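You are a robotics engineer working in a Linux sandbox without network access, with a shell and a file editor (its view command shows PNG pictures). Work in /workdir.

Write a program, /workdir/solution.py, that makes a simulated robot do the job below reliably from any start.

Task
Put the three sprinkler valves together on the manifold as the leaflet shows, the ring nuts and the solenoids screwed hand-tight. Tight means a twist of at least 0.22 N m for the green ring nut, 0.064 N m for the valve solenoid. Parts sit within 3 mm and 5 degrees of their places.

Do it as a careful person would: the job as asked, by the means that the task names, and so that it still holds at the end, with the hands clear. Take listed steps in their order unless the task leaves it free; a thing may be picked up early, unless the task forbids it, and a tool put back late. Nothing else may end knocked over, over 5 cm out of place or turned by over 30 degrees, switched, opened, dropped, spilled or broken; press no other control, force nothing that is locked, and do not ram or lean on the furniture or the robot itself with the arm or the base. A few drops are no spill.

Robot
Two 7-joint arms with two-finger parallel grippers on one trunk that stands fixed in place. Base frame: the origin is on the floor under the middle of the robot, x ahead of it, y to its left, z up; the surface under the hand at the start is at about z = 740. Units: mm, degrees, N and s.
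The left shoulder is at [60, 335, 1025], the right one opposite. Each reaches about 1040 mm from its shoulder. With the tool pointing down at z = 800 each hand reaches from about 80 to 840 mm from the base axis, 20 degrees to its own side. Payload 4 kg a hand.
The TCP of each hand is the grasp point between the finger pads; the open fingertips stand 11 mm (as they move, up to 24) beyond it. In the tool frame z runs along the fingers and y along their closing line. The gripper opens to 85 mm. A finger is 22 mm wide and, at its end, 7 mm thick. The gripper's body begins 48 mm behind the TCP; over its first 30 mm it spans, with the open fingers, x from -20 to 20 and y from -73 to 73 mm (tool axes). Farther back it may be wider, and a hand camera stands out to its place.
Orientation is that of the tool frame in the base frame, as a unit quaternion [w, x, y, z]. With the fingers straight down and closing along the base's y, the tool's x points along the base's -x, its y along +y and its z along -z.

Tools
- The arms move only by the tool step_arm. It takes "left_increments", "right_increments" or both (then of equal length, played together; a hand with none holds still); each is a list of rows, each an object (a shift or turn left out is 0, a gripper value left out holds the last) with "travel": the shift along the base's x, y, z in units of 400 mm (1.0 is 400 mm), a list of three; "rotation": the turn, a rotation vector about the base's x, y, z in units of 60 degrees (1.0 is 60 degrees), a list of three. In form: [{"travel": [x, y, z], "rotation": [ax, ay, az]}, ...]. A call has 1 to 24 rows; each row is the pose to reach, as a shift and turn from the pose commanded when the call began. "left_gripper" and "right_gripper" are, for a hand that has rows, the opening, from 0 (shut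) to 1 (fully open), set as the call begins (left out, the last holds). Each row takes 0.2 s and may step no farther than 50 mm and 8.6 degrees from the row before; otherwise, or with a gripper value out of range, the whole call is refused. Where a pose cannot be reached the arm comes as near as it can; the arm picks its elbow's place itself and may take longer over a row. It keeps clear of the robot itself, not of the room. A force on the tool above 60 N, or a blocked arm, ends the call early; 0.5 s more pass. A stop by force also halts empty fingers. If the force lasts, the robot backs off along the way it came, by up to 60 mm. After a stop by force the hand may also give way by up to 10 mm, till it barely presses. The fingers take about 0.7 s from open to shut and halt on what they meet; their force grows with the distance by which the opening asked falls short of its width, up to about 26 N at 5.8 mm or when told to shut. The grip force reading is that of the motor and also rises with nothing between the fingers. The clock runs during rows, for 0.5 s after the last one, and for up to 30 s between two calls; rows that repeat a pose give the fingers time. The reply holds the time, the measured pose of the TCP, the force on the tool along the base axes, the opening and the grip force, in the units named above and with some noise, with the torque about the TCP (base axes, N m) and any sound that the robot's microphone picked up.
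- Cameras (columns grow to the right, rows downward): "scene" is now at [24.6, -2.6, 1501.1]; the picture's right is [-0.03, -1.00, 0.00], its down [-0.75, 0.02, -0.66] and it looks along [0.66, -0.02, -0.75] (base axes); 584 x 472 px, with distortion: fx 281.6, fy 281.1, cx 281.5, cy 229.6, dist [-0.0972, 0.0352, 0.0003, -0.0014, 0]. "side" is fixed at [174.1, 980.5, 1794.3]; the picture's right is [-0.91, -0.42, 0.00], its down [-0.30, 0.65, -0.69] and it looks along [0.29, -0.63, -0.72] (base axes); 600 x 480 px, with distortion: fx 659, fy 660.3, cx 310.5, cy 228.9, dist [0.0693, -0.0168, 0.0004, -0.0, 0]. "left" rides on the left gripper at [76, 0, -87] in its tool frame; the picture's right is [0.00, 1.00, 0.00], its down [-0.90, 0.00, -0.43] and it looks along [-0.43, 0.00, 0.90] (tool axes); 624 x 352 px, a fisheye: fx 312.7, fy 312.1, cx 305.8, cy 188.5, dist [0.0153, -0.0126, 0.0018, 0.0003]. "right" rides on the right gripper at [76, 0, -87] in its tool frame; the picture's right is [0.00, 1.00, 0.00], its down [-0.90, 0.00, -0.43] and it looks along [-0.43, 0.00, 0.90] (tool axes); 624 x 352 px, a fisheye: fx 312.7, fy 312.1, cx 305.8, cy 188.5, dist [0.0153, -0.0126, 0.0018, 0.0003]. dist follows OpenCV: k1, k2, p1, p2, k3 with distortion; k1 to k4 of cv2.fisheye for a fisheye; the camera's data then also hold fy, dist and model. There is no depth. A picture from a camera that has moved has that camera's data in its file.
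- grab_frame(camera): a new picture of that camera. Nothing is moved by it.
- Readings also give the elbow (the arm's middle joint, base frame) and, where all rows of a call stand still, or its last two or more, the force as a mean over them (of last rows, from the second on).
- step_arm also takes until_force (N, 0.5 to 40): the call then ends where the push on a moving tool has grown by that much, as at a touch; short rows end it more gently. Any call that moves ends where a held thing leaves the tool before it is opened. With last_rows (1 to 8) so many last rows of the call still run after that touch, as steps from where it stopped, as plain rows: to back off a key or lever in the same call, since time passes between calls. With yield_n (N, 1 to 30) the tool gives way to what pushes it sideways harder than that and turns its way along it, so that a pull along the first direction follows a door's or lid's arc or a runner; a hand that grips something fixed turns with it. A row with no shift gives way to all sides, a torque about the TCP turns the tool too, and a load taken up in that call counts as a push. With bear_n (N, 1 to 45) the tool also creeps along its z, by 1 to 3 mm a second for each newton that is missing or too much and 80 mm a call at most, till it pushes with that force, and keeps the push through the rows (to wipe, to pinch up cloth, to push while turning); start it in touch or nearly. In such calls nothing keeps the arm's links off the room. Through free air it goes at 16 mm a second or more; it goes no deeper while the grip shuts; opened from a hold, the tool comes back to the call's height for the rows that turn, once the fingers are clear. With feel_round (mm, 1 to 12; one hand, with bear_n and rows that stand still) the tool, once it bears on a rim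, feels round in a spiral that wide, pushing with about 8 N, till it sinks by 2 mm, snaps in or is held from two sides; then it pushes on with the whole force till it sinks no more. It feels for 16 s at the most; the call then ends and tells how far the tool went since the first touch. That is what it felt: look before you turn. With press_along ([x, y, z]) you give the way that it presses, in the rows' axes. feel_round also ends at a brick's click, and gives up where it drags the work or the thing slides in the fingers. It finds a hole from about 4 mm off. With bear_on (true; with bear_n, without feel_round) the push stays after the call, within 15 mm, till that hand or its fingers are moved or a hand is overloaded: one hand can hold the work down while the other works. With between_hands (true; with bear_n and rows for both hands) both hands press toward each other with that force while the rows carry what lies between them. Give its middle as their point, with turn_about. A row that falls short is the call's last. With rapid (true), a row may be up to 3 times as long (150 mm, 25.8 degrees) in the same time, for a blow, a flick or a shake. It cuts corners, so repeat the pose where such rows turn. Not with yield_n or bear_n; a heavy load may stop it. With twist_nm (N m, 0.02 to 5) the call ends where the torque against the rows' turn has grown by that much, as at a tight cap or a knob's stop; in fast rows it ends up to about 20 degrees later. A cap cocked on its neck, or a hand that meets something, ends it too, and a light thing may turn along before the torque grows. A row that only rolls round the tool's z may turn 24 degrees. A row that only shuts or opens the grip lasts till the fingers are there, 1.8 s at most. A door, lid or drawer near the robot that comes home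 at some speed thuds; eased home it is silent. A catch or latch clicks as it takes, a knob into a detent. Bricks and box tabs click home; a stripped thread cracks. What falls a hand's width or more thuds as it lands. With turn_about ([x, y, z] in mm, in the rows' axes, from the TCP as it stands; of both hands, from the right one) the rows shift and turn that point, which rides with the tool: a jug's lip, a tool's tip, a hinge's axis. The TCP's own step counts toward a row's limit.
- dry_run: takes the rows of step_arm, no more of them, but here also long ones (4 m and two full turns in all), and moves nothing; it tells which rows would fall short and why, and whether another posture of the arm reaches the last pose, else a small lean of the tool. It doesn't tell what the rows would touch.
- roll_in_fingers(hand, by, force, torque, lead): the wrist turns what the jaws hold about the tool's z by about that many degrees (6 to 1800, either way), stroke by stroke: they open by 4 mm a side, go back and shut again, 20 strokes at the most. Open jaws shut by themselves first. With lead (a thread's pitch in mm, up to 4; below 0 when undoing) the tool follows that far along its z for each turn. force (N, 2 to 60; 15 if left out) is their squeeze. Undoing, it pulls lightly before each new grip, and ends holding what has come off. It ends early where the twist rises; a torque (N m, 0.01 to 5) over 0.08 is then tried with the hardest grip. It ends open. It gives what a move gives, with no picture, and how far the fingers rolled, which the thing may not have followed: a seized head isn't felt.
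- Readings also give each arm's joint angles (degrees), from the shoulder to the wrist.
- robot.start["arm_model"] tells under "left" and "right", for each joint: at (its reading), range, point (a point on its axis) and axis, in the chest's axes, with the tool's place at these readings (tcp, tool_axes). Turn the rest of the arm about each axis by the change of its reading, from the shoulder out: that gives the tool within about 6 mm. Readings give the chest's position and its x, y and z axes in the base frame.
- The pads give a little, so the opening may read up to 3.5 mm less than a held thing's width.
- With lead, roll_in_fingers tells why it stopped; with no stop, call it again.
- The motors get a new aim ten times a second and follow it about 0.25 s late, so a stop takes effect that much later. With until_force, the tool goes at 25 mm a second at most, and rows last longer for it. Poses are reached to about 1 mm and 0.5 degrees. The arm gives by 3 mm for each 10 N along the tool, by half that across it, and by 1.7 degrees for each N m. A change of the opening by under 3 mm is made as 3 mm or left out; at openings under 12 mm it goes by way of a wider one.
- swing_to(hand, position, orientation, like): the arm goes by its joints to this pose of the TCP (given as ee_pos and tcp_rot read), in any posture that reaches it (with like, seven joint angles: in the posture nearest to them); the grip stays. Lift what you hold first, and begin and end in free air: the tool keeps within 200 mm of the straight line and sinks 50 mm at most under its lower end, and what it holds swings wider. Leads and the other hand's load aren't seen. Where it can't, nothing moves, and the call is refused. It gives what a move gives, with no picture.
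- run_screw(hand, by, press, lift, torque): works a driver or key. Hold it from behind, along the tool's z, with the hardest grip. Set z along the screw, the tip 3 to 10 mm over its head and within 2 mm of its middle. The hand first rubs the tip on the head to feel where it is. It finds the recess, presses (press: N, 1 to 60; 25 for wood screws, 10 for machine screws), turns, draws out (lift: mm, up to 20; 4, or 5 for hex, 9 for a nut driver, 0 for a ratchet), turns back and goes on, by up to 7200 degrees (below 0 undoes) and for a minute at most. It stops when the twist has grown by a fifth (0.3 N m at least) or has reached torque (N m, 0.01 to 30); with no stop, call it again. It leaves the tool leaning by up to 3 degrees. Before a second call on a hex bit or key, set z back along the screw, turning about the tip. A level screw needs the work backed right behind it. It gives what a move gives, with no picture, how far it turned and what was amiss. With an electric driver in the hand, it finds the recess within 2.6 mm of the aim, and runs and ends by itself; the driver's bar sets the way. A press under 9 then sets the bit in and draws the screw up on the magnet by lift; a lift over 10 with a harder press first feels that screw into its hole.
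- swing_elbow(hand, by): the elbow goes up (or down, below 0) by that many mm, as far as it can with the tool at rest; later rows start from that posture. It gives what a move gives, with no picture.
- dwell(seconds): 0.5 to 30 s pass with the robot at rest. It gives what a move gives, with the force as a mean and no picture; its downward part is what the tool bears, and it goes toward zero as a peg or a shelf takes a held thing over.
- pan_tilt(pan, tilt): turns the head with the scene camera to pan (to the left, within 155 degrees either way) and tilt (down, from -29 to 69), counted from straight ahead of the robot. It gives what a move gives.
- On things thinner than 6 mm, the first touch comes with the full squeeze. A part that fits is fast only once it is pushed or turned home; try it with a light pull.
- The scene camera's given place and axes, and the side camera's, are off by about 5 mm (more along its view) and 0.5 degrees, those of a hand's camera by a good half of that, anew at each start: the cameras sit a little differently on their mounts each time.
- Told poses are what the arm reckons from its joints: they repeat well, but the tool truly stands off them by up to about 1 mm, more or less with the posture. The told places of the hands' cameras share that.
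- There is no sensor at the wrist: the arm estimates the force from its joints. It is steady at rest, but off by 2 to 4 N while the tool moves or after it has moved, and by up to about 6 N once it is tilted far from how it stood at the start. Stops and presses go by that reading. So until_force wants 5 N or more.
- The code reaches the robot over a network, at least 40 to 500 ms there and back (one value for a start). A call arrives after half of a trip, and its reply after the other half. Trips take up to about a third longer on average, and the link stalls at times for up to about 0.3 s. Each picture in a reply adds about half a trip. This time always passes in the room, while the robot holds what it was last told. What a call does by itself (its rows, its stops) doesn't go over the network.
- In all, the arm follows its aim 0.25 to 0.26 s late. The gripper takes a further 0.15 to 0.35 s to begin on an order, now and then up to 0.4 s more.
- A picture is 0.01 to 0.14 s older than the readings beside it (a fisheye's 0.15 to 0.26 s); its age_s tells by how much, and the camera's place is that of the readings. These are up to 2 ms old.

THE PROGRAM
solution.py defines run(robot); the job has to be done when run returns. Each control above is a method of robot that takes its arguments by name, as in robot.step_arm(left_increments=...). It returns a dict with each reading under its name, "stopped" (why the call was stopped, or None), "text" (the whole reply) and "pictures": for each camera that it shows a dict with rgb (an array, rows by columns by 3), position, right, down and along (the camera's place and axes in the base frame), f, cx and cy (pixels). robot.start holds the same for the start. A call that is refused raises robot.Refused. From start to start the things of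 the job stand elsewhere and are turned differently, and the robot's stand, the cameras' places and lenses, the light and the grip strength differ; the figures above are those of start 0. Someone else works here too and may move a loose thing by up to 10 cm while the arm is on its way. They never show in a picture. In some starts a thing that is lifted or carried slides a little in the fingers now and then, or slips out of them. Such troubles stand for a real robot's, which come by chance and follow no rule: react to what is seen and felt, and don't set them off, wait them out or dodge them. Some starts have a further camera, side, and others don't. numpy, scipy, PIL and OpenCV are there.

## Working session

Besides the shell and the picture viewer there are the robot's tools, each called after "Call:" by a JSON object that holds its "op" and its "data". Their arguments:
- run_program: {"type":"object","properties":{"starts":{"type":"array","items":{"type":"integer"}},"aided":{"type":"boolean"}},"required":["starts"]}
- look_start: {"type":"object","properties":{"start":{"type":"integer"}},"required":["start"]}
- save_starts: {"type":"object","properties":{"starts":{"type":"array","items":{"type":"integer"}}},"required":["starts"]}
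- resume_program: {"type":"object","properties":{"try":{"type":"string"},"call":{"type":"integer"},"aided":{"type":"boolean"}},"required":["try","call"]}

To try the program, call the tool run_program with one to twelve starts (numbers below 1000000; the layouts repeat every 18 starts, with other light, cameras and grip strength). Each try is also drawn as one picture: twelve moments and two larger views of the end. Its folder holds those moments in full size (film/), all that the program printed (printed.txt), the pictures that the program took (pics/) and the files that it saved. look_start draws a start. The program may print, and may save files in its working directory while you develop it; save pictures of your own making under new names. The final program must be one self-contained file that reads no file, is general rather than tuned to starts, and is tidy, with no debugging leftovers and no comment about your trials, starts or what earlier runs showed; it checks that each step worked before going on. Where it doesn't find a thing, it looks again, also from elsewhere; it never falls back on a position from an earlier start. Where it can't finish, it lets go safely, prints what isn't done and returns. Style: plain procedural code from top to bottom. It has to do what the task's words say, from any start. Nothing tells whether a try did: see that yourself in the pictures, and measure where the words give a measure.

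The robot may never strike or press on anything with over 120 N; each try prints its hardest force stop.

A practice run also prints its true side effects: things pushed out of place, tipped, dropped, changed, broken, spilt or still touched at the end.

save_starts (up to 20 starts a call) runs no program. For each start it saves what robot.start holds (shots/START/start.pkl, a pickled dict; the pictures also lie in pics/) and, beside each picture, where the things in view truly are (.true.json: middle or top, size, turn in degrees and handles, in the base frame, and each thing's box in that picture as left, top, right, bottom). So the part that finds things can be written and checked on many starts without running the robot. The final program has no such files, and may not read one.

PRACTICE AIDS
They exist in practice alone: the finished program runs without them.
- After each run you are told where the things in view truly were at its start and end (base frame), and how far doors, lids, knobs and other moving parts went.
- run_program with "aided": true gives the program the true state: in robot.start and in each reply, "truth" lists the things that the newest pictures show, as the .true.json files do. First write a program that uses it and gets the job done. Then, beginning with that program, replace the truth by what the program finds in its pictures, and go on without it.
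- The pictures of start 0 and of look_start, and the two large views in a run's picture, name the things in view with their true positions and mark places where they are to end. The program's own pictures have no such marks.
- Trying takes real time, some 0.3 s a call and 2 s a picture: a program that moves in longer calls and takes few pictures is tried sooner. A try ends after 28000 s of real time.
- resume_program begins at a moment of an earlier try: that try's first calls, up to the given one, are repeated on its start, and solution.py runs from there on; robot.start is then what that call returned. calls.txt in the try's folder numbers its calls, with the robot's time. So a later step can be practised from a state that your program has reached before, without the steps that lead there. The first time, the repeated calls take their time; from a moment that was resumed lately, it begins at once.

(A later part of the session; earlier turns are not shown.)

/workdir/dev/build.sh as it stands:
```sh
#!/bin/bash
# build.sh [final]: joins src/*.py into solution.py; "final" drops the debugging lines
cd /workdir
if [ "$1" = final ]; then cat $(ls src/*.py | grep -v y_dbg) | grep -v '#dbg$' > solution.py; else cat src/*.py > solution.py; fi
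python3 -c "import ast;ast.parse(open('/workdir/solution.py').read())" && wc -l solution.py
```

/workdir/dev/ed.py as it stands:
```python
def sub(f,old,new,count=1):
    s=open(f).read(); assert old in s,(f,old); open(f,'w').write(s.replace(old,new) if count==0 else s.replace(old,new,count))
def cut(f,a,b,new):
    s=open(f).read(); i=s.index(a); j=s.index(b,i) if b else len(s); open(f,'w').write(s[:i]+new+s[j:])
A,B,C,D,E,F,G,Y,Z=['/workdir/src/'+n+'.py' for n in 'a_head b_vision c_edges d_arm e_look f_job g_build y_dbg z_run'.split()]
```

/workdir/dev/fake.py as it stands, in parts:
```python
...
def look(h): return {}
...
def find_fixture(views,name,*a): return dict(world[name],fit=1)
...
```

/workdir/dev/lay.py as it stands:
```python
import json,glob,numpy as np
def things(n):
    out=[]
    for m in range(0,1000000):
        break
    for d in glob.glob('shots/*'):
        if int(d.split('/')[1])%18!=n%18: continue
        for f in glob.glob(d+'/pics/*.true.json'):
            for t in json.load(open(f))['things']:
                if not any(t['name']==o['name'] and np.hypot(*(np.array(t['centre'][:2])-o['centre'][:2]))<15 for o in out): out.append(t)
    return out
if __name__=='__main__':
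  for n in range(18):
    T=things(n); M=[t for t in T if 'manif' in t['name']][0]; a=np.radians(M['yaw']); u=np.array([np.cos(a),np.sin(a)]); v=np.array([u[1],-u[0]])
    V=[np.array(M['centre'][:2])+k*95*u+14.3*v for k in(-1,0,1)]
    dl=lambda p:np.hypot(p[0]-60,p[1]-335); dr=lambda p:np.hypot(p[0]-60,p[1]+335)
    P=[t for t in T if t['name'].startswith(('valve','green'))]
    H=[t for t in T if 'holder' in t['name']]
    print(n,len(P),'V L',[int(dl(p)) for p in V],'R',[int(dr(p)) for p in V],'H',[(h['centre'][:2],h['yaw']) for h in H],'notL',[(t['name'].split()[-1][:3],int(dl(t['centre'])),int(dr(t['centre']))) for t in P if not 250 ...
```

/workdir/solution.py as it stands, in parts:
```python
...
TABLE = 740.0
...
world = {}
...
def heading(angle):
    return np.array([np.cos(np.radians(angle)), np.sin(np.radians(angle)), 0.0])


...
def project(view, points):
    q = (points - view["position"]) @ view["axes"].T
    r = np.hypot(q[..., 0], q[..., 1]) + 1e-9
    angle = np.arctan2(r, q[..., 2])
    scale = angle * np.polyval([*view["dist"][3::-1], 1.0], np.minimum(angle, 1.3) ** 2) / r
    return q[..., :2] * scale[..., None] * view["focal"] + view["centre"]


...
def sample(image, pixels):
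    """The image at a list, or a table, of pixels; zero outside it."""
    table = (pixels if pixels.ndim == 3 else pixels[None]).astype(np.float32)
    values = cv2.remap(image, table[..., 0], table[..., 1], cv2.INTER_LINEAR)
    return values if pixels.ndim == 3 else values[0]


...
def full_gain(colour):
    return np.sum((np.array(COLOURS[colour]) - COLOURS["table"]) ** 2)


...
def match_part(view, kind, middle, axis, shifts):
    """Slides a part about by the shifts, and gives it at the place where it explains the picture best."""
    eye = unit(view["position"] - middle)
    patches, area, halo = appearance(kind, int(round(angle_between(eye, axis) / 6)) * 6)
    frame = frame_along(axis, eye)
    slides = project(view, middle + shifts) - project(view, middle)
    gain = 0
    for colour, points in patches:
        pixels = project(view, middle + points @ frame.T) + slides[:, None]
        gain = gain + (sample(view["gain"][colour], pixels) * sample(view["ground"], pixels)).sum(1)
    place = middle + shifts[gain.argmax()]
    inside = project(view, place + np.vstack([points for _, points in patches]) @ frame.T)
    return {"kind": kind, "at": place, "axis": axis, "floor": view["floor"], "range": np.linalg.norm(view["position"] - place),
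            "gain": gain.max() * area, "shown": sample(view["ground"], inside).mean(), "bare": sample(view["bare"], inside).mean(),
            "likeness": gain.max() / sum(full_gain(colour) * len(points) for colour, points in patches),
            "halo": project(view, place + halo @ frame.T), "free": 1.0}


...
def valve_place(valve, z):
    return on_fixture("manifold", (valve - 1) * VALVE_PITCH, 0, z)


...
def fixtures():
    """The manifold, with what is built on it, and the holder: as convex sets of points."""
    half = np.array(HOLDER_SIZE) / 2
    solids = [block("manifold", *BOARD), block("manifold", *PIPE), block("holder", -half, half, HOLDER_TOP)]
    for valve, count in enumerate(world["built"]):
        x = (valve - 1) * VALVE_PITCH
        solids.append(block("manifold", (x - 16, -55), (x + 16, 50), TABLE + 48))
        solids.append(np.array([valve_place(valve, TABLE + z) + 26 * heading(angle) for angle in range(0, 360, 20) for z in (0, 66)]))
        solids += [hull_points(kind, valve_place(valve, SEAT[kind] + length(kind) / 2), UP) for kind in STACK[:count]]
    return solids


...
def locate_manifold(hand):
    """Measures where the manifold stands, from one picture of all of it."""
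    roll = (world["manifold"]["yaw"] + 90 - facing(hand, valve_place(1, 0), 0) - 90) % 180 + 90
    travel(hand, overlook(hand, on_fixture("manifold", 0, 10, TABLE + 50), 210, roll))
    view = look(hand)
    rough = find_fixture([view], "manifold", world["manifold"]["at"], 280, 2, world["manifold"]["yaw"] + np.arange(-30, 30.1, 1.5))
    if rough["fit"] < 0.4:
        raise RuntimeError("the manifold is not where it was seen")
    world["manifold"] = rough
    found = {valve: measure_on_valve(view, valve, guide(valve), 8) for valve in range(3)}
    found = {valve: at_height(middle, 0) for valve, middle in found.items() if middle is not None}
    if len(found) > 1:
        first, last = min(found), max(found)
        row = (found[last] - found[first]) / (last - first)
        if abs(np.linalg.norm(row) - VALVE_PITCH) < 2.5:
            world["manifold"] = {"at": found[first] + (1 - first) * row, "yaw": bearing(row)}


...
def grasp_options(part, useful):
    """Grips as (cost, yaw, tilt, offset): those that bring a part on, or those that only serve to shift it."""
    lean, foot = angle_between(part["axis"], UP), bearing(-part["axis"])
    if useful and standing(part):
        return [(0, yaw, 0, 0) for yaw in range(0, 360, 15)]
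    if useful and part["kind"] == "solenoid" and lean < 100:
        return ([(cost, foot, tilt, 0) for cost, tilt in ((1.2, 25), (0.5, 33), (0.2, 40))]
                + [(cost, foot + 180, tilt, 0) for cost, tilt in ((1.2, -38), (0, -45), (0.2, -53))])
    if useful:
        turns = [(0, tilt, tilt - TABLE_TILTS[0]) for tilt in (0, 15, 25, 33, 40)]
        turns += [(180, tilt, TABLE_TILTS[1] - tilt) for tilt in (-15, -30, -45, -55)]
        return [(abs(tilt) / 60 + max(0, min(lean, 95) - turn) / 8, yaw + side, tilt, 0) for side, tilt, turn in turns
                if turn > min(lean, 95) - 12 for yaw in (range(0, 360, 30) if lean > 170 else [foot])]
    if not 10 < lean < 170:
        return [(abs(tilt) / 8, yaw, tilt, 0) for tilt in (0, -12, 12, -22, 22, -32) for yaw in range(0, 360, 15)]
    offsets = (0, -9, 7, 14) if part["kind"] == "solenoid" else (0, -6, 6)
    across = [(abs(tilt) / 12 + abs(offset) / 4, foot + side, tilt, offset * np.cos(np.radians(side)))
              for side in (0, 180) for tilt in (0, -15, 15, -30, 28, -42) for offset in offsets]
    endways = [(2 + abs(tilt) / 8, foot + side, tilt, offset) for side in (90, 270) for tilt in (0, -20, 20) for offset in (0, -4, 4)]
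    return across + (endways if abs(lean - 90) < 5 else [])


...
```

```bash
cd /workdir && cat > /tmp/e.py <<'EOF'
exec(open('/workdir/dev/ed.py').read())
sub(B,'''    return {"kind": kind, "at": place, "axis": axis, "floor": view["floor"], "range": np.linalg.norm(view["position"] - place),
            "gain": gain.max() * area, "shown": sample(view["ground"], inside).mean(), "bare": sample(view["bare"], inside).mean(),
            "likeness": gain.max() / sum(full_gain(colour) * len(points) for colour, points in patches),
            "halo": project(view, place + halo @ frame.T), "free": 1.0}
''','''    return {"kind": kind, "at": place, "axis": axis, "floor": view["floor"], "range": np.linalg.norm(view["position"] - place),
            "shown": sample(view["ground"], inside).mean(), "bare": sample(view["bare"], inside).mean(),
            "likeness": gain.max() / sum(full_gain(colour) * len(points) for colour, points in patches),
            "gain": gain.max() * area, "halo": project(view, place + halo @ frame.T), "free": 1.0}
''')
sub(D,'''        solids.append(np.array([valve_place(valve, TABLE + z) + 26 * heading(angle) for angle in range(0, 360, 20) for z in (0, 66)]))
''','''        solids.append(np.array([valve_place(valve, TABLE + z) + 26 * heading(angle)
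                                for angle in range(0, 360, 20) for z in (0, 66)]))
''')
sub(E,'''    view = look(hand)
    rough = find_fixture([view], "manifold", world["manifold"]["at"], 280, 2, world["manifold"]["yaw"] + np.arange(-30, 30.1, 1.5))
''','''    view, known = look(hand), world["manifold"]
    rough = find_fixture([view], "manifold", known["at"], 280, 2, known["yaw"] + np.arange(-30, 30.1, 1.5))
''')
sub(F,'''    endways = [(2 + abs(tilt) / 8, foot + side, tilt, offset) for side in (90, 270) for tilt in (0, -20, 20) for offset in (0, -4, 4)]
''','''    endways = [(2 + abs(tilt) / 8, foot + side, tilt, offset)
               for side in (90, 270) for tilt in (0, -20, 20) for offset in (0, -4, 4)]
''')
EOF
python3 /tmp/e.py && bash dev/build.sh && timeout 500 python3 dev/fake.py "[3]" 2>&1 | tail -3; bash dev/build.sh final; cp -r src dev/src_034; cp solution.py dev/final_034.py; md5sum solution.py; grep -n "#" solution.py | grep -v "# ------" | cut -c1-170
```

```text
1646 solution.py
All three valves are built, and their ring nuts and solenoids are tight.
3 sim 1441 cpu 34 diaL sprL bonL nutL solR40[9] >255e286 solL diaL diaL sprL sprL bonL bonL nutL nutR* nutL solR*-15[11] >20e153 solL40[8] >193e353 solL solL*-15[12] >156e178 solR25[11] >153e330 solL
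1581 solution.py
c6b5d4635e99e6f503324637ffb526c7  solution.py
19:# How a colour looks beside the red table: (red, green, yellow, brightness).
33:# Glossy walls that are seen from above mirror the table.
36:# A round thing is a stack of rings: (bottom, top, outer radius, inner radius, colour).
48:# The leans from upright at which a part can lie on the table: first as it is laid out, then after a fall.
50:# The likeness from which a part is believed even with little bare table round it.
54:# The height of each thing's foot in a finished valve, and how far above that a threaded one starts.
59:# How a standing part is held: its width, the fingertips' height over its foot, and the opening that leaves it on a valve.
62:# Where any other part is held: its width there, and how far that is from its foot.
64:# The leans between which a hand can come down to the table, and to a solenoid that stands on it.
67:# The manifold from its middle valve, with the pipe toward +y; the holder from its middle.
80:# The robot, its last readings, and all that it has found out.
```

Call:
{"op": "run_program", "data": {"starts": [200,201,202,203,204,205,206,207,208,209,210,211], "aided": false}}

```text
start 200: the program ran to its end; ended at 1814 s after 839 calls; force stops 0; side effects: none; picture: runs/034_start200/film.png
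truly, at the start (base frame, mm): sprinkler manifold middle [510.0, 94.0, 773.0], turned 87.0 degrees; valve diaphragm middle [415.0, 415.0, 753.0], turned 96.0 degrees; valve spring middle [421.0, 532.0, 749.0], turned 119.0 degrees; valve bonnet middle [403.0, -203.0, 756.0], turned 70.0 degrees; valve diaphragm middle [332.0, 266.0, 753.0], turned 168.0 degrees; valve spring middle [482.0, 300.0, 749.0], turned 53.0 degrees; valve bonnet middle [375.0, -87.0, 756.0], turned 175.0 degrees; valve diaphragm middle [586.0, 436.0, 753.0], turned -168.0 degrees; valve spring middle [443.0, 315.0, 749.0], turned 84.0 degrees; valve bonnet middle [654.0, -77.0, 756.0], turned -61.0 degrees; green ring nut middle [410.0, -293.0, 749.0], turned 84.0 degrees; valve solenoid middle [400.0, 353.0, 754.0], turned -25.0 degrees; green ring nut middle [572.0, -199.0, 749.0], turned 87.0 degrees; valve solenoid middle [346.0, 173.0, 754.0], turned 61.0 degrees; green ring nut middle [698.0, -228.0, 749.0], turned -97.0 degrees; valve solenoid middle [649.0, 24.0, 754.0], turned -166.0 degrees
truly, at the end (base frame, mm): sprinkler manifold middle [522.0, 79.0, 773.0], turned 83.0 degrees; valve diaphragm middle [547.0, 172.0, 800.0], turned 61.0 degrees; valve spring middle [537.0, 77.0, 808.0], turned 54.0 degrees; valve bonnet middle [526.0, -18.0, 816.0], turned 82.0 degrees; valve diaphragm middle [525.0, -17.0, 800.0], turned 151.0 degrees; valve spring middle [547.0, 172.0, 808.0], turned 33.0 degrees; valve bonnet middle [537.0, 77.0, 816.0], turned -160.0 degrees; valve diaphragm middle [537.0, 77.0, 800.0], turned 159.0 degrees; valve spring middle [526.0, -17.0, 808.0], turned 50.0 degrees; valve bonnet middle [548.0, 172.0, 816.0], turned -51.0 degrees; green ring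 nut middle [547.0, 172.0, 805.0], turned -56.0 degrees; valve solenoid middle [526.0, -18.0, 849.0], turned 4.0 degrees; green ring nut middle [526.0, -17.0, 805.0], turned -87.0 degrees; valve solenoid middle [548.0, 172.0, 849.0], turned 112.0 degrees; green ring nut middle [537.0, 77.0, 805.0], turned 13.0 degrees; valve solenoid middle [537.0, 77.0, 849.0], turned -24.0 degrees
All three valves are built, and their ring nuts and solenoids are tight.

start 201: the program ran to its end; ended at 1745 s after 817 calls; force stops 0; side effects: none; picture: runs/034_start201/film.png
truly, at the start (base frame, mm): sprinkler manifold middle [465.0, 151.0, 773.0], turned -98.0 degrees; valve diaphragm middle [544.0, 523.0, 753.0], turned -91.0 degrees; valve spring middle [599.0, 224.0, 749.0], turned 53.0 degrees; valve bonnet middle [322.0, -214.0, 756.0], turned 89.0 degrees; valve diaphragm middle [370.0, 473.0, 753.0], turned -98.0 degrees; valve spring middle [355.0, 395.0, 749.0], turned 178.0 degrees; valve bonnet middle [323.0, -325.0, 756.0], turned 84.0 degrees; valve diaphragm middle [576.0, 388.0, 753.0], turned -55.0 degrees; valve spring middle [511.0, 430.0, 749.0], turned 14.0 degrees; valve bonnet middle [520.0, -132.0, 756.0], turned -95.0 degrees; green ring nut middle [428.0, -139.0, 749.0], turned -58.0 degrees; valve solenoid middle [218.0, 304.0, 754.0], turned 34.0 degrees; green ring nut middle [302.0, -127.0, 749.0], turned -57.0 degrees; valve solenoid middle [205.0, -131.0, 754.0], turned 176.0 degrees; green ring nut middle [559.0, -247.0, 749.0], turned 146.0 degrees; valve solenoid middle [315.0, 333.0, 754.0], turned -6.0 degrees
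truly, at the end (base frame, mm): sprinkler manifold middle [465.0, 151.0, 773.0], turned -98.0 degrees; valve diaphragm middle [463.0, 247.0, 800.0], turned -120.0 degrees; valve spring middle [437.0, 58.0, 808.0], turned 112.0 degrees; valve bonnet middle [450.0, 153.0, 816.0], turned 134.0 degrees; valve diaphragm middle [451.0, 153.0, 800.0], turned -129.0 degrees; valve spring middle [463.0, 247.0, 808.0], turned 148.0 degrees; valve bonnet middle [437.0, 59.0, 816.0], turned 143.0 degrees; valve diaphragm middle [438.0, 58.0, 800.0], turned -99.0 degrees; valve spring middle [451.0, 152.0, 808.0], turned -31.0 degrees; valve bonnet middle [463.0, 247.0, 816.0], turned -64.0 degrees; green ring nut middle [450.0, 153.0, 805.0], turned 160.0 degrees; valve solenoid middle [450.0, 153.0, 849.0], turned -117.0 degrees; green ring nut middle [463.0, 247.0, 805.0], turned 161.0 degrees; valve solenoid middle [437.0, 59.0, 849.0], turned 64.0 degrees; green ring nut middle [438.0, 59.0, 805.0], turned -70.0 degrees; valve solenoid middle [463.0, 247.0, 849.0], turned -117.0 degrees
All three valves are built, and their ring nuts and solenoids are tight.

start 202: the program ran to its end; ended at 1585 s after 779 calls; force stops 0; side effects: none; picture: runs/034_start202/film.png
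truly, at the start (base frame, mm): sprinkler manifold middle [530.0, 150.0, 773.0], turned -90.0 degrees; valve diaphragm middle [411.0, 351.0, 753.0], turned -89.0 degrees; valve spring middle [678.0, 221.0, 749.0], turned 70.0 degrees; valve bonnet middle [460.0, -55.0, 756.0], turned 112.0 degrees; valve diaphragm middle [600.0, 394.0, 753.0], turned 80.0 degrees; valve spring middle [328.0, 302.0, 749.0], turned 48.0 degrees; valve bonnet middle [342.0, -4.0, 756.0], turned 137.0 degrees; valve diaphragm middle [748.0, 500.0, 753.0], turned -134.0 degrees; valve spring middle [658.0, 325.0, 749.0], turned 4.0 degrees; valve bonnet middle [645.0, -42.0, 756.0], turned -176.0 degrees; green ring nut middle [337.0, -228.0, 749.0], turned -113.0 degrees; valve solenoid middle [409.0, 503.0, 754.0], turned 171.0 degrees; green ring nut middle [463.0, -251.0, 749.0], turned 140.0 degrees; valve solenoid middle [425.0, 83.0, 754.0], turned -12.0 degrees; green ring nut middle [567.0, -136.0, 749.0], turned -138.0 degrees; valve solenoid middle [474.0, -147.0, 754.0], turned -43.0 degrees
truly, at the end (base frame, mm): sprinkler manifold middle [528.0, 154.0, 773.0], turned -91.0 degrees; valve diaphragm middle [514.0, 154.0, 800.0], turned -119.0 degrees; valve spring middle [514.0, 154.0, 808.0], turned 142.0 degrees; valve bonnet middle [514.0, 249.0, 816.0], turned 156.0 degrees; valve diaphragm middle [514.0, 249.0, 800.0], turned 62.0 degrees; valve spring middle [512.0, 59.0, 808.0], turned 17.0 degrees; valve bonnet middle [512.0, 59.0, 816.0], turned 155.0 degrees; valve diaphragm middle [513.0, 59.0, 800.0], turned -179.0 degrees; valve spring middle [515.0, 249.0, 808.0], turned 2.0 degrees; valve bonnet middle [514.0, 154.0, 816.0], turned -147.0 degrees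; green ring nut middle [515.0, 249.0, 805.0], turned 101.0 degrees; valve solenoid middle [514.0, 154.0, 849.0], turned -80.0 degrees; green ring nut middle [513.0, 154.0, 805.0], turned 34.0 degrees; valve solenoid middle [512.0, 59.0, 849.0], turned -136.0 degrees; green ring nut middle [512.0, 59.0, 805.0], turned 55.0 degrees; valve solenoid middle [514.0, 249.0, 849.0], turned 120.0 degrees
All three valves are built, and their ring nuts and solenoids are tight.

start 203: the program ran to its end; ended at 1651 s after 781 calls; force stops 0; side effects: none; picture: runs/034_start203/film.png
truly, at the start (base frame, mm): sprinkler manifold middle [430.0, 250.0, 773.0], turned -90.0 degrees; valve diaphragm middle [306.0, 433.0, 753.0], turned 106.0 degrees; valve spring middle [218.0, 419.0, 749.0], turned -4.0 degrees; valve bonnet middle [373.0, 47.0, 756.0], turned -5.0 degrees; valve diaphragm middle [501.0, 461.0, 753.0], turned -31.0 degrees; valve spring middle [549.0, 297.0, 749.0], turned -81.0 degrees; valve bonnet middle [592.0, 226.0, 756.0], turned 46.0 degrees; valve diaphragm middle [522.0, 571.0, 753.0], turned 38.0 degrees; valve spring middle [422.0, 434.0, 749.0], turned 85.0 degrees; valve bonnet middle [577.0, 88.0, 756.0], turned -120.0 degrees; green ring nut middle [531.0, -8.0, 749.0], turned -31.0 degrees; valve solenoid middle [362.0, 588.0, 754.0], turned 39.0 degrees; green ring nut middle [303.0, -54.0, 749.0], turned -55.0 degrees; valve solenoid middle [243.0, 177.0, 754.0], turned -50.0 degrees; green ring nut middle [421.0, -92.0, 749.0], turned -120.0 degrees; valve solenoid middle [215.0, 42.0, 754.0], turned 141.0 degrees
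truly, at the end (base frame, mm): sprinkler manifold middle [431.0, 252.0, 773.0], turned -91.0 degrees; valve diaphragm middle [414.0, 157.0, 800.0], turned 60.0 degrees; valve spring middle [414.0, 157.0, 808.0], turned 26.0 degrees; valve bonnet middle [419.0, 347.0, 816.0], turned 38.0 degrees; valve diaphragm middle [419.0, 347.0, 800.0], turned -49.0 degrees; valve spring middle [418.0, 348.0, 808.0], turned -84.0 degrees; valve bonnet middle [416.0, 252.0, 816.0], turned 46.0 degrees; valve spring middle [416.0, 251.0, 808.0], turned 41.0 degrees; valve bonnet middle [414.0, 157.0, 816.0], turned -122.0 degrees; green ring nut middle [416.0, 252.0, 805.0], turned 169.0 degrees; valve solenoid middle [419.0, 347.0, 849.0], turned 65.0 degrees; green ring nut middle [418.0, 347.0, 805.0], turned 115.0 degrees; valve solenoid middle [416.0, 252.0, 849.0], turned 86.0 degrees; green ring nut middle [414.0, 157.0, 805.0], turned 68.0 degrees; valve solenoid middle [414.0, 157.0, 849.0], turned 72.0 degrees; hose clip middle [770.0, -360.0, 746.0], turned -20.0 degrees
All three valves are built, and their ring nuts and solenoids are tight.

start 204: the program ran to its end; ended at 1582 s after 702 calls; force stops 0; side effects: none; picture: runs/034_start204/film.png
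truly, at the start (base frame, mm): sprinkler manifold middle [607.0, 245.0, 773.0], turned 77.0 degrees; valve diaphragm middle [633.0, 593.0, 753.0], turned 66.0 degrees; valve spring middle [460.0, 600.0, 749.0], turned 164.0 degrees; valve bonnet middle [552.0, 4.0, 756.0], turned 92.0 degrees; valve diaphragm middle [457.0, 461.0, 753.0], turned -170.0 degrees; valve spring middle [724.0, 503.0, 749.0], turned -124.0 degrees; valve bonnet middle [646.0, 3.0, 756.0], turned -59.0 degrees; valve diaphragm middle [550.0, 487.0, 753.0], turned -98.0 degrees; valve spring middle [697.0, 461.0, 749.0], turned 39.0 degrees; valve bonnet middle [391.0, 77.0, 756.0], turned -54.0 degrees; green ring nut middle [472.0, -12.0, 749.0], turned -63.0 degrees; valve solenoid middle [380.0, 416.0, 754.0], turned 14.0 degrees; green ring nut middle [516.0, -179.0, 749.0], turned -22.0 degrees; valve solenoid middle [404.0, 580.0, 754.0], turned -46.0 degrees; green ring nut middle [620.0, -89.0, 749.0], turned 77.0 degrees; valve solenoid middle [351.0, 290.0, 754.0], turned 178.0 degrees
truly, at the end (base frame, mm): sprinkler manifold middle [613.0, 245.0, 773.0], turned 77.0 degrees; valve diaphragm middle [650.0, 334.0, 800.0], turned 37.0 degrees; valve spring middle [650.0, 334.0, 808.0], turned 135.0 degrees; valve bonnet middle [606.0, 149.0, 816.0], turned 107.0 degrees; valve diaphragm middle [606.0, 149.0, 800.0], turned 159.0 degrees; valve spring middle [628.0, 241.0, 808.0], turned -139.0 degrees; valve bonnet middle [628.0, 241.0, 816.0], turned -45.0 degrees; valve diaphragm middle [628.0, 241.0, 800.0], turned -128.0 degrees; valve spring middle [606.0, 148.0, 808.0], turned 9.0 degrees; valve bonnet middle [650.0, 334.0, 816.0], turned -13.0 degrees; green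 ring nut middle [628.0, 241.0, 805.0], turned 141.0 degrees; valve solenoid middle [606.0, 149.0, 849.0], turned 64.0 degrees; green ring nut middle [649.0, 334.0, 805.0], turned -78.0 degrees; valve solenoid middle [628.0, 241.0, 849.0], turned 101.0 degrees; green ring nut middle [606.0, 149.0, 805.0], turned -96.0 degrees; valve solenoid middle [650.0, 334.0, 849.0], turned 115.0 degrees
All three valves are built, and their ring nuts and solenoids are tight.

start 205: the program ran to its end; ended at 1666 s after 811 calls; force stops 0; side effects: none; picture: runs/034_start205/film.png
truly, at the start (base frame, mm): sprinkler manifold middle [414.0, 148.0, 773.0], turned -93.0 degrees; valve diaphragm middle [446.0, 471.0, 753.0], turned 151.0 degrees; valve spring middle [589.0, 363.0, 749.0], turned 105.0 degrees; valve bonnet middle [501.0, -60.0, 756.0], turned 30.0 degrees; valve diaphragm middle [300.0, 369.0, 753.0], turned 107.0 degrees; valve spring middle [366.0, 451.0, 749.0], turned 50.0 degrees; valve bonnet middle [443.0, -262.0, 756.0], turned 164.0 degrees; valve diaphragm middle [231.0, 309.0, 753.0], turned 143.0 degrees; valve spring middle [726.0, 436.0, 749.0], turned 40.0 degrees; valve bonnet middle [475.0, 345.0, 756.0], turned -2.0 degrees; green ring nut middle [273.0, -228.0, 749.0], turned 82.0 degrees; valve solenoid middle [551.0, 150.0, 754.0], turned 93.0 degrees; green ring nut middle [439.0, -162.0, 749.0], turned 11.0 degrees; valve solenoid middle [207.0, -153.0, 754.0], turned 133.0 degrees; green ring nut middle [607.0, -104.0, 749.0], turned 66.0 degrees; valve solenoid middle [268.0, 29.0, 754.0], turned 22.0 degrees
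truly, at the end (base frame, mm): sprinkler manifold middle [417.0, 148.0, 773.0], turned -94.0 degrees; valve diaphragm middle [408.0, 243.0, 800.0], turned 107.0 degrees; valve bonnet middle [408.0, 243.0, 816.0], turned 59.0 degrees; valve diaphragm middle [402.0, 149.0, 800.0], turned 63.0 degrees; valve spring middle [409.0, 243.0, 808.0], turned 20.0 degrees; valve bonnet middle [396.0, 54.0, 816.0], turned -167.0 degrees; valve diaphragm middle [395.0, 54.0, 800.0], turned 102.0 degrees; valve spring middle [396.0, 53.0, 808.0], turned -37.0 degrees; valve bonnet middle [402.0, 148.0, 816.0], turned -47.0 degrees; green ring nut middle [396.0, 54.0, 805.0], turned -75.0 degrees; valve solenoid middle [396.0, 54.0, 849.0], turned -30.0 degrees; green ring nut middle [408.0, 243.0, 805.0], turned -147.0 degrees; valve solenoid middle [408.0, 243.0, 849.0], turned 58.0 degrees; green ring nut middle [402.0, 149.0, 805.0], turned -106.0 degrees; valve solenoid middle [402.0, 148.0, 849.0], turned -78.0 degrees; pipe elbow middle [800.0, -350.0, 764.0], turned -65.0 degrees
All three valves are built, and their ring nuts and solenoids are tight.

start 206: the program ran to its end; ended at 1699 s after 850 calls; force stops 0; side effects: none; picture: runs/034_start206/film.png
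truly, at the start (base frame, mm): sprinkler manifold middle [613.0, 102.0, 773.0], turned -84.0 degrees; valve diaphragm middle [685.0, 337.0, 753.0], turned 19.0 degrees; valve spring middle [474.0, 245.0, 749.0], turned 157.0 degrees; valve bonnet middle [498.0, -135.0, 756.0], turned -45.0 degrees; valve diaphragm middle [584.0, 351.0, 753.0], turned 136.0 degrees; valve spring middle [575.0, 428.0, 749.0], turned 90.0 degrees; valve bonnet middle [426.0, -232.0, 756.0], turned -121.0 degrees; valve diaphragm middle [816.0, 169.0, 753.0], turned -169.0 degrees; valve spring middle [738.0, 385.0, 749.0], turned 57.0 degrees; valve bonnet middle [660.0, -263.0, 756.0], turned 96.0 degrees; green ring nut middle [805.0, -112.0, 749.0], turned -2.0 degrees; valve solenoid middle [761.0, 168.0, 754.0], turned 6.0 degrees; green ring nut middle [775.0, 68.0, 749.0], turned 40.0 degrees; valve solenoid middle [453.0, 301.0, 754.0], turned -138.0 degrees; green ring nut middle [510.0, -315.0, 749.0], turned 179.0 degrees; valve solenoid middle [600.0, -162.0, 754.0], turned 56.0 degrees
truly, at the end (base frame, mm): sprinkler manifold middle [615.0, 101.0, 773.0], turned -84.0 degrees; valve diaphragm middle [590.0, 193.0, 800.0], turned 6.0 degrees; valve spring middle [611.0, 5.0, 808.0], turned 144.0 degrees; valve bonnet middle [590.0, 194.0, 816.0], turned -15.0 degrees; valve diaphragm middle [600.0, 100.0, 800.0], turned 107.0 degrees; valve spring middle [590.0, 193.0, 808.0], turned 57.0 degrees; valve bonnet middle [601.0, 99.0, 816.0], turned -74.0 degrees; valve diaphragm middle [611.0, 5.0, 800.0], turned 159.0 degrees; valve spring middle [601.0, 99.0, 808.0], turned 38.0 degrees; valve bonnet middle [611.0, 5.0, 816.0], turned 97.0 degrees; green ring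 nut middle [611.0, 5.0, 805.0], turned 112.0 degrees; valve solenoid middle [601.0, 99.0, 849.0], turned -86.0 degrees; green ring nut middle [601.0, 99.0, 805.0], turned -146.0 degrees; valve solenoid middle [611.0, 5.0, 849.0], turned 136.0 degrees; green ring nut middle [590.0, 194.0, 805.0], turned 6.0 degrees; valve solenoid middle [590.0, 194.0, 849.0], turned -25.0 degrees
All three valves are built, and their ring nuts and solenoids are tight.

start 207: the program ran to its end; ended at 2008 s after 927 calls; force stops 0; side effects: none; picture: runs/034_start207/film.png
truly, at the start (base frame, mm): sprinkler manifold middle [571.0, 20.0, 773.0], turned -89.0 degrees; valve diaphragm middle [509.0, 362.0, 753.0], turned 31.0 degrees; valve spring middle [643.0, 294.0, 749.0], turned -17.0 degrees; valve bonnet middle [314.0, -101.0, 756.0], turned -112.0 degrees; valve diaphragm middle [438.0, -10.0, 753.0], turned 32.0 degrees; valve spring middle [429.0, 111.0, 749.0], turned 172.0 degrees; valve bonnet middle [295.0, -384.0, 756.0], turned -122.0 degrees; valve diaphragm middle [608.0, 368.0, 753.0], turned 56.0 degrees; valve spring middle [532.0, 225.0, 749.0], turned -32.0 degrees; valve bonnet middle [633.0, -191.0, 756.0], turned 110.0 degrees; green ring nut middle [390.0, -311.0, 749.0], turned -159.0 degrees; valve solenoid middle [280.0, 265.0, 754.0], turned 45.0 degrees; green ring nut middle [477.0, -326.0, 749.0], turned 172.0 degrees; valve solenoid middle [266.0, 167.0, 754.0], turned 16.0 degrees; green ring nut middle [415.0, -121.0, 749.0], turned -54.0 degrees; valve solenoid middle [354.0, -236.0, 754.0], turned -159.0 degrees
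truly, at the end (base frame, mm): sprinkler manifold middle [585.0, 5.0, 773.0], turned -91.0 degrees; valve diaphragm middle [571.0, 6.0, 800.0], turned -14.0 degrees; valve spring middle [571.0, 6.0, 808.0], turned -47.0 degrees; valve bonnet middle [572.0, 100.0, 816.0], turned -84.0 degrees; valve diaphragm middle [572.0, 101.0, 800.0], turned 43.0 degrees; valve spring middle [569.0, -90.0, 808.0], turned 157.0 degrees; valve bonnet middle [569.0, -89.0, 816.0], turned -62.0 degrees; valve diaphragm middle [569.0, -89.0, 800.0], turned 10.0 degrees; valve spring middle [572.0, 101.0, 808.0], turned -52.0 degrees; valve bonnet middle [571.0, 6.0, 816.0], turned 141.0 degrees; green ring nut middle [569.0, -89.0, 805.0], turned 60.0 degrees; valve solenoid middle [569.0, -89.0, 849.0], turned 19.0 degrees; green ring nut middle [570.0, 6.0, 805.0], turned 19.0 degrees; valve solenoid middle [571.0, 6.0, 849.0], turned -100.0 degrees; green ring nut middle [572.0, 101.0, 805.0], turned 146.0 degrees; valve solenoid middle [572.0, 100.0, 849.0], turned 86.0 degrees
All three valves are built, and their ring nuts and solenoids are tight.

start 208: the program ran to its end; ended at 1781 s after 810 calls; force stops 0; side effects: none; picture: runs/034_start208/film.png
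truly, at the start (base frame, mm): sprinkler manifold middle [499.0, 109.0, 773.0], turned -92.0 degrees; valve diaphragm middle [300.0, 178.0, 753.0], turned 156.0 degrees; valve spring middle [502.0, 479.0, 749.0], turned 47.0 degrees; valve bonnet middle [370.0, -81.0, 756.0], turned 92.0 degrees; valve diaphragm middle [346.0, 366.0, 753.0], turned 79.0 degrees; valve spring middle [552.0, 363.0, 749.0], turned 133.0 degrees; valve bonnet middle [581.0, -270.0, 756.0], turned 39.0 degrees; valve diaphragm middle [581.0, 459.0, 753.0], turned 120.0 degrees; valve spring middle [628.0, 215.0, 749.0], turned -112.0 degrees; valve bonnet middle [576.0, -130.0, 756.0], turned 33.0 degrees; green ring nut middle [366.0, -299.0, 749.0], turned 36.0 degrees; valve solenoid middle [315.0, 295.0, 754.0], turned -102.0 degrees; green ring nut middle [443.0, -165.0, 749.0], turned -116.0 degrees; valve solenoid middle [607.0, 318.0, 754.0], turned 109.0 degrees; green ring nut middle [763.0, -144.0, 749.0], turned -158.0 degrees; valve solenoid middle [300.0, 11.0, 754.0], turned 122.0 degrees
truly, at the end (base frame, mm): sprinkler manifold middle [497.0, 105.0, 773.0], turned -92.0 degrees; valve diaphragm middle [479.0, 10.0, 800.0], turned 142.0 degrees; valve spring middle [486.0, 201.0, 808.0], turned 13.0 degrees; valve bonnet middle [482.0, 106.0, 816.0], turned 122.0 degrees; valve diaphragm middle [485.0, 200.0, 800.0], turned 52.0 degrees; valve spring middle [482.0, 106.0, 808.0], turned 105.0 degrees; valve bonnet middle [478.0, 11.0, 816.0], turned 40.0 degrees; valve diaphragm middle [482.0, 105.0, 800.0], turned 78.0 degrees; valve spring middle [479.0, 9.0, 808.0], turned -129.0 degrees; valve bonnet middle [486.0, 200.0, 816.0], turned 52.0 degrees; green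 ring nut middle [482.0, 105.0, 805.0], turned -120.0 degrees; valve solenoid middle [482.0, 106.0, 849.0], turned -161.0 degrees; green ring nut middle [485.0, 200.0, 805.0], turned 89.0 degrees; valve solenoid middle [478.0, 11.0, 849.0], turned 98.0 degrees; green ring nut middle [479.0, 10.0, 805.0], turned 45.0 degrees; valve solenoid middle [486.0, 200.0, 849.0], turned -165.0 degrees
All three valves are built, and their ring nuts and solenoids are tight.

start 209: the program ran to its end; ended at 1808 s after 1089 calls; force stops 0; side effects: none; picture: runs/034_start209/film.png
truly, at the start (base frame, mm): sprinkler manifold middle [635.0, 76.0, 773.0], turned -90.0 degrees; valve diaphragm middle [516.0, 374.0, 753.0], turned -128.0 degrees; valve spring middle [522.0, 145.0, 749.0], turned 71.0 degrees; valve bonnet middle [497.0, -120.0, 756.0], turned 64.0 degrees; valve diaphragm middle [871.0, 364.0, 753.0], turned -5.0 degrees; valve spring middle [641.0, 284.0, 749.0], turned -156.0 degrees; valve bonnet middle [579.0, -161.0, 756.0], turned -50.0 degrees; valve diaphragm middle [595.0, 487.0, 753.0], turned 79.0 degrees; valve spring middle [763.0, 174.0, 749.0], turned 82.0 degrees; valve bonnet middle [760.0, -152.0, 756.0], turned 158.0 degrees; green ring nut middle [454.0, -210.0, 749.0], turned 19.0 degrees; valve solenoid middle [455.0, 368.0, 754.0], turned 12.0 degrees; green ring nut middle [495.0, -346.0, 749.0], turned 15.0 degrees; valve solenoid middle [550.0, 292.0, 754.0], turned 180.0 degrees; green ring nut middle [593.0, -269.0, 749.0], turned 72.0 degrees; valve solenoid middle [762.0, -43.0, 754.0], turned -92.0 degrees
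truly, at the end (base frame, mm): sprinkler manifold middle [637.0, 86.0, 773.0], turned -92.0 degrees; valve diaphragm middle [626.0, 181.0, 800.0], turned -158.0 degrees; valve spring middle [622.0, 87.0, 808.0], turned 68.0 degrees; valve bonnet middle [626.0, 181.0, 816.0], turned 92.0 degrees; valve diaphragm middle [619.0, -9.0, 800.0], turned -52.0 degrees; valve spring middle [625.0, 182.0, 808.0], turned -175.0 degrees; valve bonnet middle [623.0, 86.0, 816.0], turned -21.0 degrees; valve diaphragm middle [622.0, 87.0, 800.0], turned 32.0 degrees; valve spring middle [618.0, -8.0, 808.0], turned 43.0 degrees; valve bonnet middle [619.0, -9.0, 816.0], turned 172.0 degrees; green ring nut middle [626.0, 181.0, 805.0], turned -125.0 degrees; valve solenoid middle [626.0, 181.0, 849.0], turned 60.0 degrees; green ring nut middle [622.0, 86.0, 805.0], turned 146.0 degrees; valve solenoid middle [550.0, 292.0, 754.0], turned 180.0 degrees; green ring nut middle [619.0, -9.0, 806.0], turned 41.0 degrees; valve solenoid middle [762.0, -43.0, 754.0], turned -92.0 degrees
Giving up: no nut within reach
Not done: BEDS nut, BACK solenoid, BEDS solenoid

start 210: the program ran to its end; ended at 1681 s after 800 calls; force stops 0; side effects: none; picture: runs/034_start210/film.png
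truly, at the start (base frame, mm): sprinkler manifold middle [580.0, 200.0, 773.0], turned -90.0 degrees; valve diaphragm middle [859.0, 417.0, 753.0], turned 136.0 degrees; valve spring middle [585.0, 434.0, 749.0], turned -111.0 degrees; valve bonnet middle [672.0, -23.0, 756.0], turned -80.0 degrees; valve diaphragm middle [550.0, 608.0, 753.0], turned 9.0 degrees; valve spring middle [446.0, 487.0, 749.0], turned 178.0 degrees; valve bonnet middle [454.0, -155.0, 756.0], turned 114.0 degrees; valve diaphragm middle [739.0, 82.0, 753.0], turned -8.0 degrees; valve spring middle [687.0, 131.0, 749.0], turned -97.0 degrees; valve bonnet middle [662.0, -150.0, 756.0], turned -108.0 degrees; green ring nut middle [563.0, -151.0, 749.0], turned -86.0 degrees; valve solenoid middle [690.0, 346.0, 754.0], turned -75.0 degrees; green ring nut middle [548.0, -49.0, 749.0], turned -172.0 degrees; valve solenoid middle [453.0, -2.0, 754.0], turned -130.0 degrees; green ring nut middle [348.0, -81.0, 749.0], turned -166.0 degrees; valve solenoid middle [365.0, 20.0, 754.0], turned -60.0 degrees
truly, at the end (base frame, mm): sprinkler manifold middle [584.0, 201.0, 773.0], turned -89.0 degrees; valve diaphragm middle [571.0, 105.0, 800.0], turned 137.0 degrees; valve spring middle [571.0, 105.0, 808.0], turned -139.0 degrees; valve bonnet middle [570.0, 200.0, 816.0], turned -64.0 degrees; valve diaphragm middle [568.0, 295.0, 800.0], turned -20.0 degrees; valve spring middle [569.0, 201.0, 808.0], turned 149.0 degrees; valve bonnet middle [568.0, 295.0, 816.0], turned 160.0 degrees; valve diaphragm middle [569.0, 200.0, 800.0], turned -7.0 degrees; valve spring middle [567.0, 295.0, 808.0], turned -87.0 degrees; valve bonnet middle [571.0, 105.0, 816.0], turned -82.0 degrees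; green ring nut middle [569.0, 200.0, 805.0], turned 27.0 degrees; valve solenoid middle [571.0, 105.0, 849.0], turned -76.0 degrees; green ring nut middle [568.0, 295.0, 805.0], turned 32.0 degrees; valve solenoid middle [570.0, 200.0, 849.0], turned -72.0 degrees; green ring nut middle [571.0, 105.0, 805.0], turned 38.0 degrees; valve solenoid middle [568.0, 295.0, 849.0], turned -94.0 degrees
All three valves are built, and their ring nuts and solenoids are tight.

start 211: the program ran to its end; ended at 1497 s after 713 calls; force stops 0; side effects: none; picture: runs/034_start211/film.png
truly, at the start (base frame, mm): sprinkler manifold middle [530.0, 200.0, 773.0], turned -90.0 degrees; valve diaphragm middle [557.0, 425.0, 753.0], turned -44.0 degrees; valve spring middle [657.0, 234.0, 749.0], turned -8.0 degrees; valve bonnet middle [339.0, 59.0, 756.0], turned -162.0 degrees; valve diaphragm middle [391.0, 354.0, 753.0], turned 26.0 degrees; valve spring middle [753.0, 406.0, 749.0], turned -128.0 degrees; valve bonnet middle [601.0, -31.0, 756.0], turned -161.0 degrees; valve diaphragm middle [505.0, 584.0, 753.0], turned 91.0 degrees; valve spring middle [432.0, 429.0, 749.0], turned -160.0 degrees; valve bonnet middle [644.0, -168.0, 756.0], turned 26.0 degrees; green ring nut middle [456.0, -6.0, 749.0], turned -118.0 degrees; valve solenoid middle [426.0, 485.0, 754.0], turned -105.0 degrees; green ring nut middle [472.0, -119.0, 749.0], turned 40.0 degrees; valve solenoid middle [420.0, 174.0, 754.0], turned 95.0 degrees; green ring nut middle [358.0, -63.0, 749.0], turned 80.0 degrees; valve solenoid middle [357.0, -144.0, 754.0], turned 122.0 degrees
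truly, at the end (base frame, mm): sprinkler manifold middle [531.0, 203.0, 773.0], turned -88.0 degrees; valve diaphragm middle [517.0, 203.0, 800.0], turned -75.0 degrees; valve spring middle [514.0, 298.0, 808.0], turned -6.0 degrees; valve bonnet middle [517.0, 203.0, 816.0], turned -145.0 degrees; valve diaphragm middle [514.0, 298.0, 800.0], turned 15.0 degrees; valve bonnet middle [514.0, 297.0, 816.0], turned -130.0 degrees; valve diaphragm middle [520.0, 108.0, 800.0], turned 29.0 degrees; valve spring middle [517.0, 203.0, 808.0], turned 172.0 degrees; valve bonnet middle [520.0, 108.0, 816.0], turned 55.0 degrees; green ring nut middle [519.0, 108.0, 805.0], turned 69.0 degrees; valve solenoid middle [517.0, 203.0, 849.0], turned 42.0 degrees; green ring nut middle [514.0, 298.0, 805.0], turned -99.0 degrees; valve solenoid middle [520.0, 108.0, 849.0], turned 84.0 degrees; green ring nut middle [516.0, 203.0, 805.0], turned -74.0 degrees; valve solenoid middle [514.0, 297.0, 849.0], turned 78.0 degrees; hose clip middle [870.0, -410.0, 746.0], turned -20.0 degrees
All three valves are built, and their ring nuts and solenoids are tight.
```

```bash
cd /workdir && ls runs/034_start209 runs/034_start209/pics | head -20; grep -n "roll_in" runs/034_start209/calls.txt | cut -c1-250; head -5 runs/034_start209/calls.txt | cut -c1-300
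```

```text
runs/034_start209:
calls.txt
film
film.png
pics
printed.txt
solution.py

runs/034_start209/pics:
000_left.json
000_left.png
000_right.json
000_right.png
000_scene.json
000_scene.png
000_side.json
000_side.png
008_right.json
008_right.png
013_right.json
153:153 282.1 s roll_in_fingers
217:217 452.6 s roll_in_fingers
563:563 1063.0 s roll_in_fingers
639:639 1262.3 s roll_in_fingers
1 1.6 s swing_elbow
2 1.7 s dry_run
3 1.8 s dry_run
4 6.7 s step_arm
5 6.8 s dry_run
```

View /workdir/runs/034_start209/film.png

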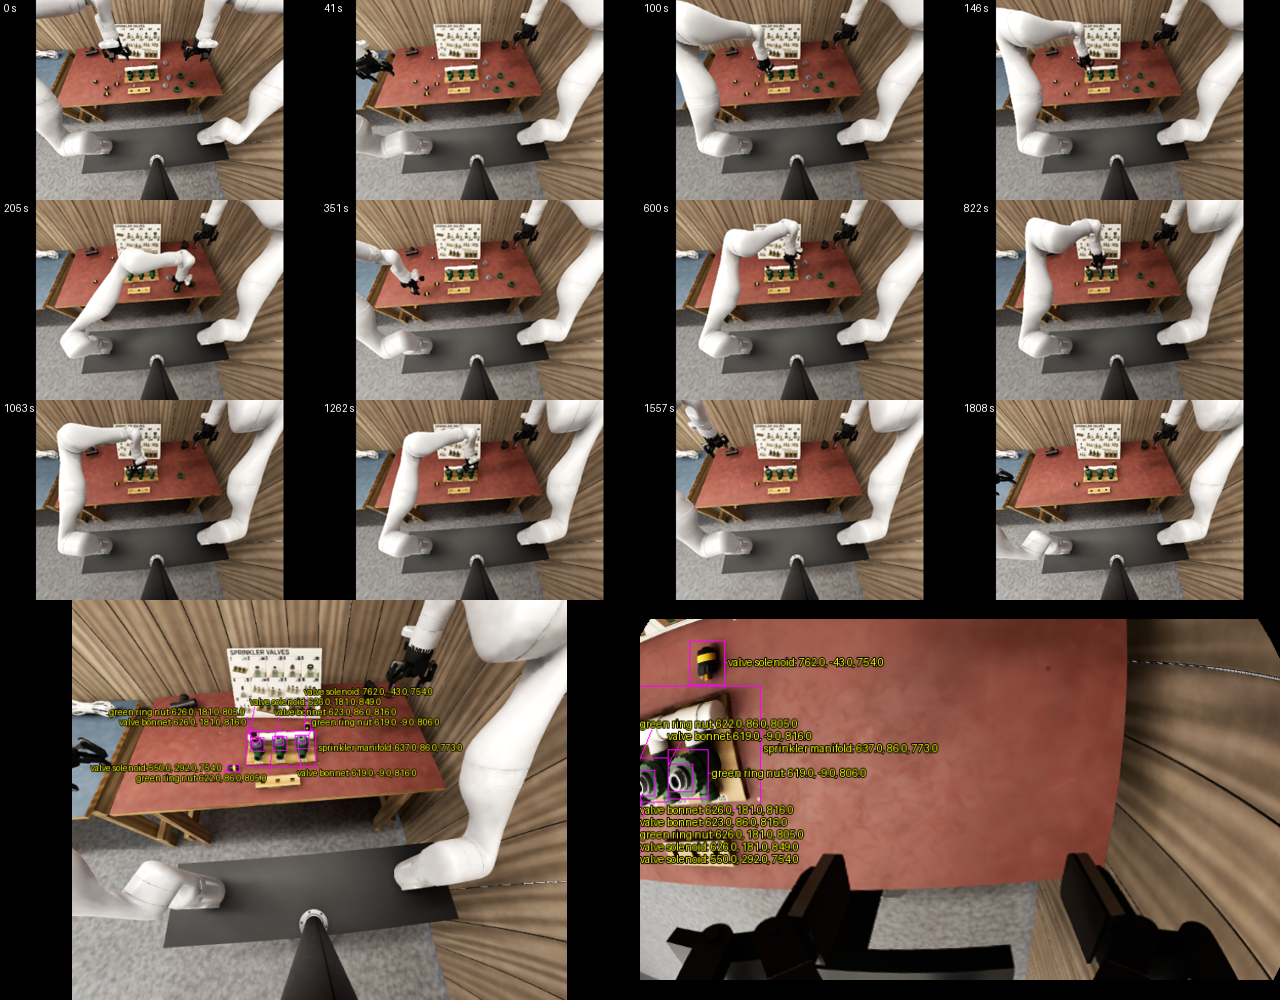

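```bash
cd /workdir && sed -n '625,690p' runs/034_start209/calls.txt | tr '\n' ';'; echo; ls runs/034_start209/pics | grep png | awk -F_ '$1>=600 && $1<=720' | tr '\n' ' '; cat runs/034_start209/pics/$(ls runs/034_start209/pics | grep json | awk -F_ '$1>=640' | head -1)
```

```text
625 1188.4 s grab_frame;626 1189.0 s dry_run;627 1189.1 s dry_run;628 1191.6 s step_arm;629 1196.8 s step_arm;630 1198.8 s step_arm;631 1200.6 s step_arm;632 1200.7 s dry_run;633 1200.8 s dry_run;634 1204.7 s step_arm;635 1204.8 s grab_frame;636 1206.7 s step_arm;637 1208.2 s step_arm;638 1212.8 s step_arm;639 1262.3 s roll_in_fingers;640 1264.0 s step_arm;641 1264.2 s dry_run;642 1264.2 s dry_run;643 1267.0 s step_arm;644 1267.1 s grab_frame;645 1267.4 s dry_run;646 1267.4 s dry_run;647 1270.4 s step_arm;648 1270.5 s grab_frame;649 1270.8 s dry_run;650 1270.8 s dry_run;651 1275.6 s step_arm;652 1275.7 s grab_frame;653 1275.9 s dry_run;654 1276.0 s dry_run;655 1276.1 s dry_run;656 1281.0 s step_arm;657 1281.1 s dry_run;658 1286.1 s step_arm;659 1286.2 s dry_run;660 1287.3 s step_arm;661 1287.4 s dry_run;662 1287.5 s dry_run;663 1291.9 s step_arm;664 1292.0 s grab_frame;665 1292.2 s dry_run;666 1292.2 s dry_run;667 1296.1 s step_arm;668 1296.1 s grab_frame;669 1296.3 s dry_run;670 1296.4 s dry_run;671 1299.9 s step_arm;672 1300.0 s dry_run;673 1300.1 s dry_run;674 1305.2 s step_arm;675 1305.3 s dry_run;676 1306.7 s step_arm;677 1306.8 s grab_frame;678 1306.9 s dry_run;679 1307.0 s dry_run;680 1310.6 s step_arm;681 1310.7 s grab_frame;682 1310.8 s dry_run;683 1310.9 s dry_run;684 1315.3 s step_arm;685 1315.4 s grab_frame;686 1315.5 s dry_run;687 1315.6 s dry_run;688 1319.4 s step_arm;689 1319.5 s grab_frame;690 1323.9 s dry_run;
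608_left.png 618_left.png 641_left.png 650_right.png 677_left.png 687_left.png 697_left.png 701_left.png 705_left.png 717_right.png {"position": [635.2, 116.5, 1169.8], "right": [-0.3534, -0.9354, -0.0015], "down": [-0.9339, 0.3527, 0.0581], "along": [-0.0538, 0.0219, -0.9984], "f": 312.7, "cx": 305.8, "cy": 188.5, "fy": 312.1, "dist": [0.0153, -0.0126, 0.0018, 0.0003], "model": "fisheye", "age_s": 0.207}
```

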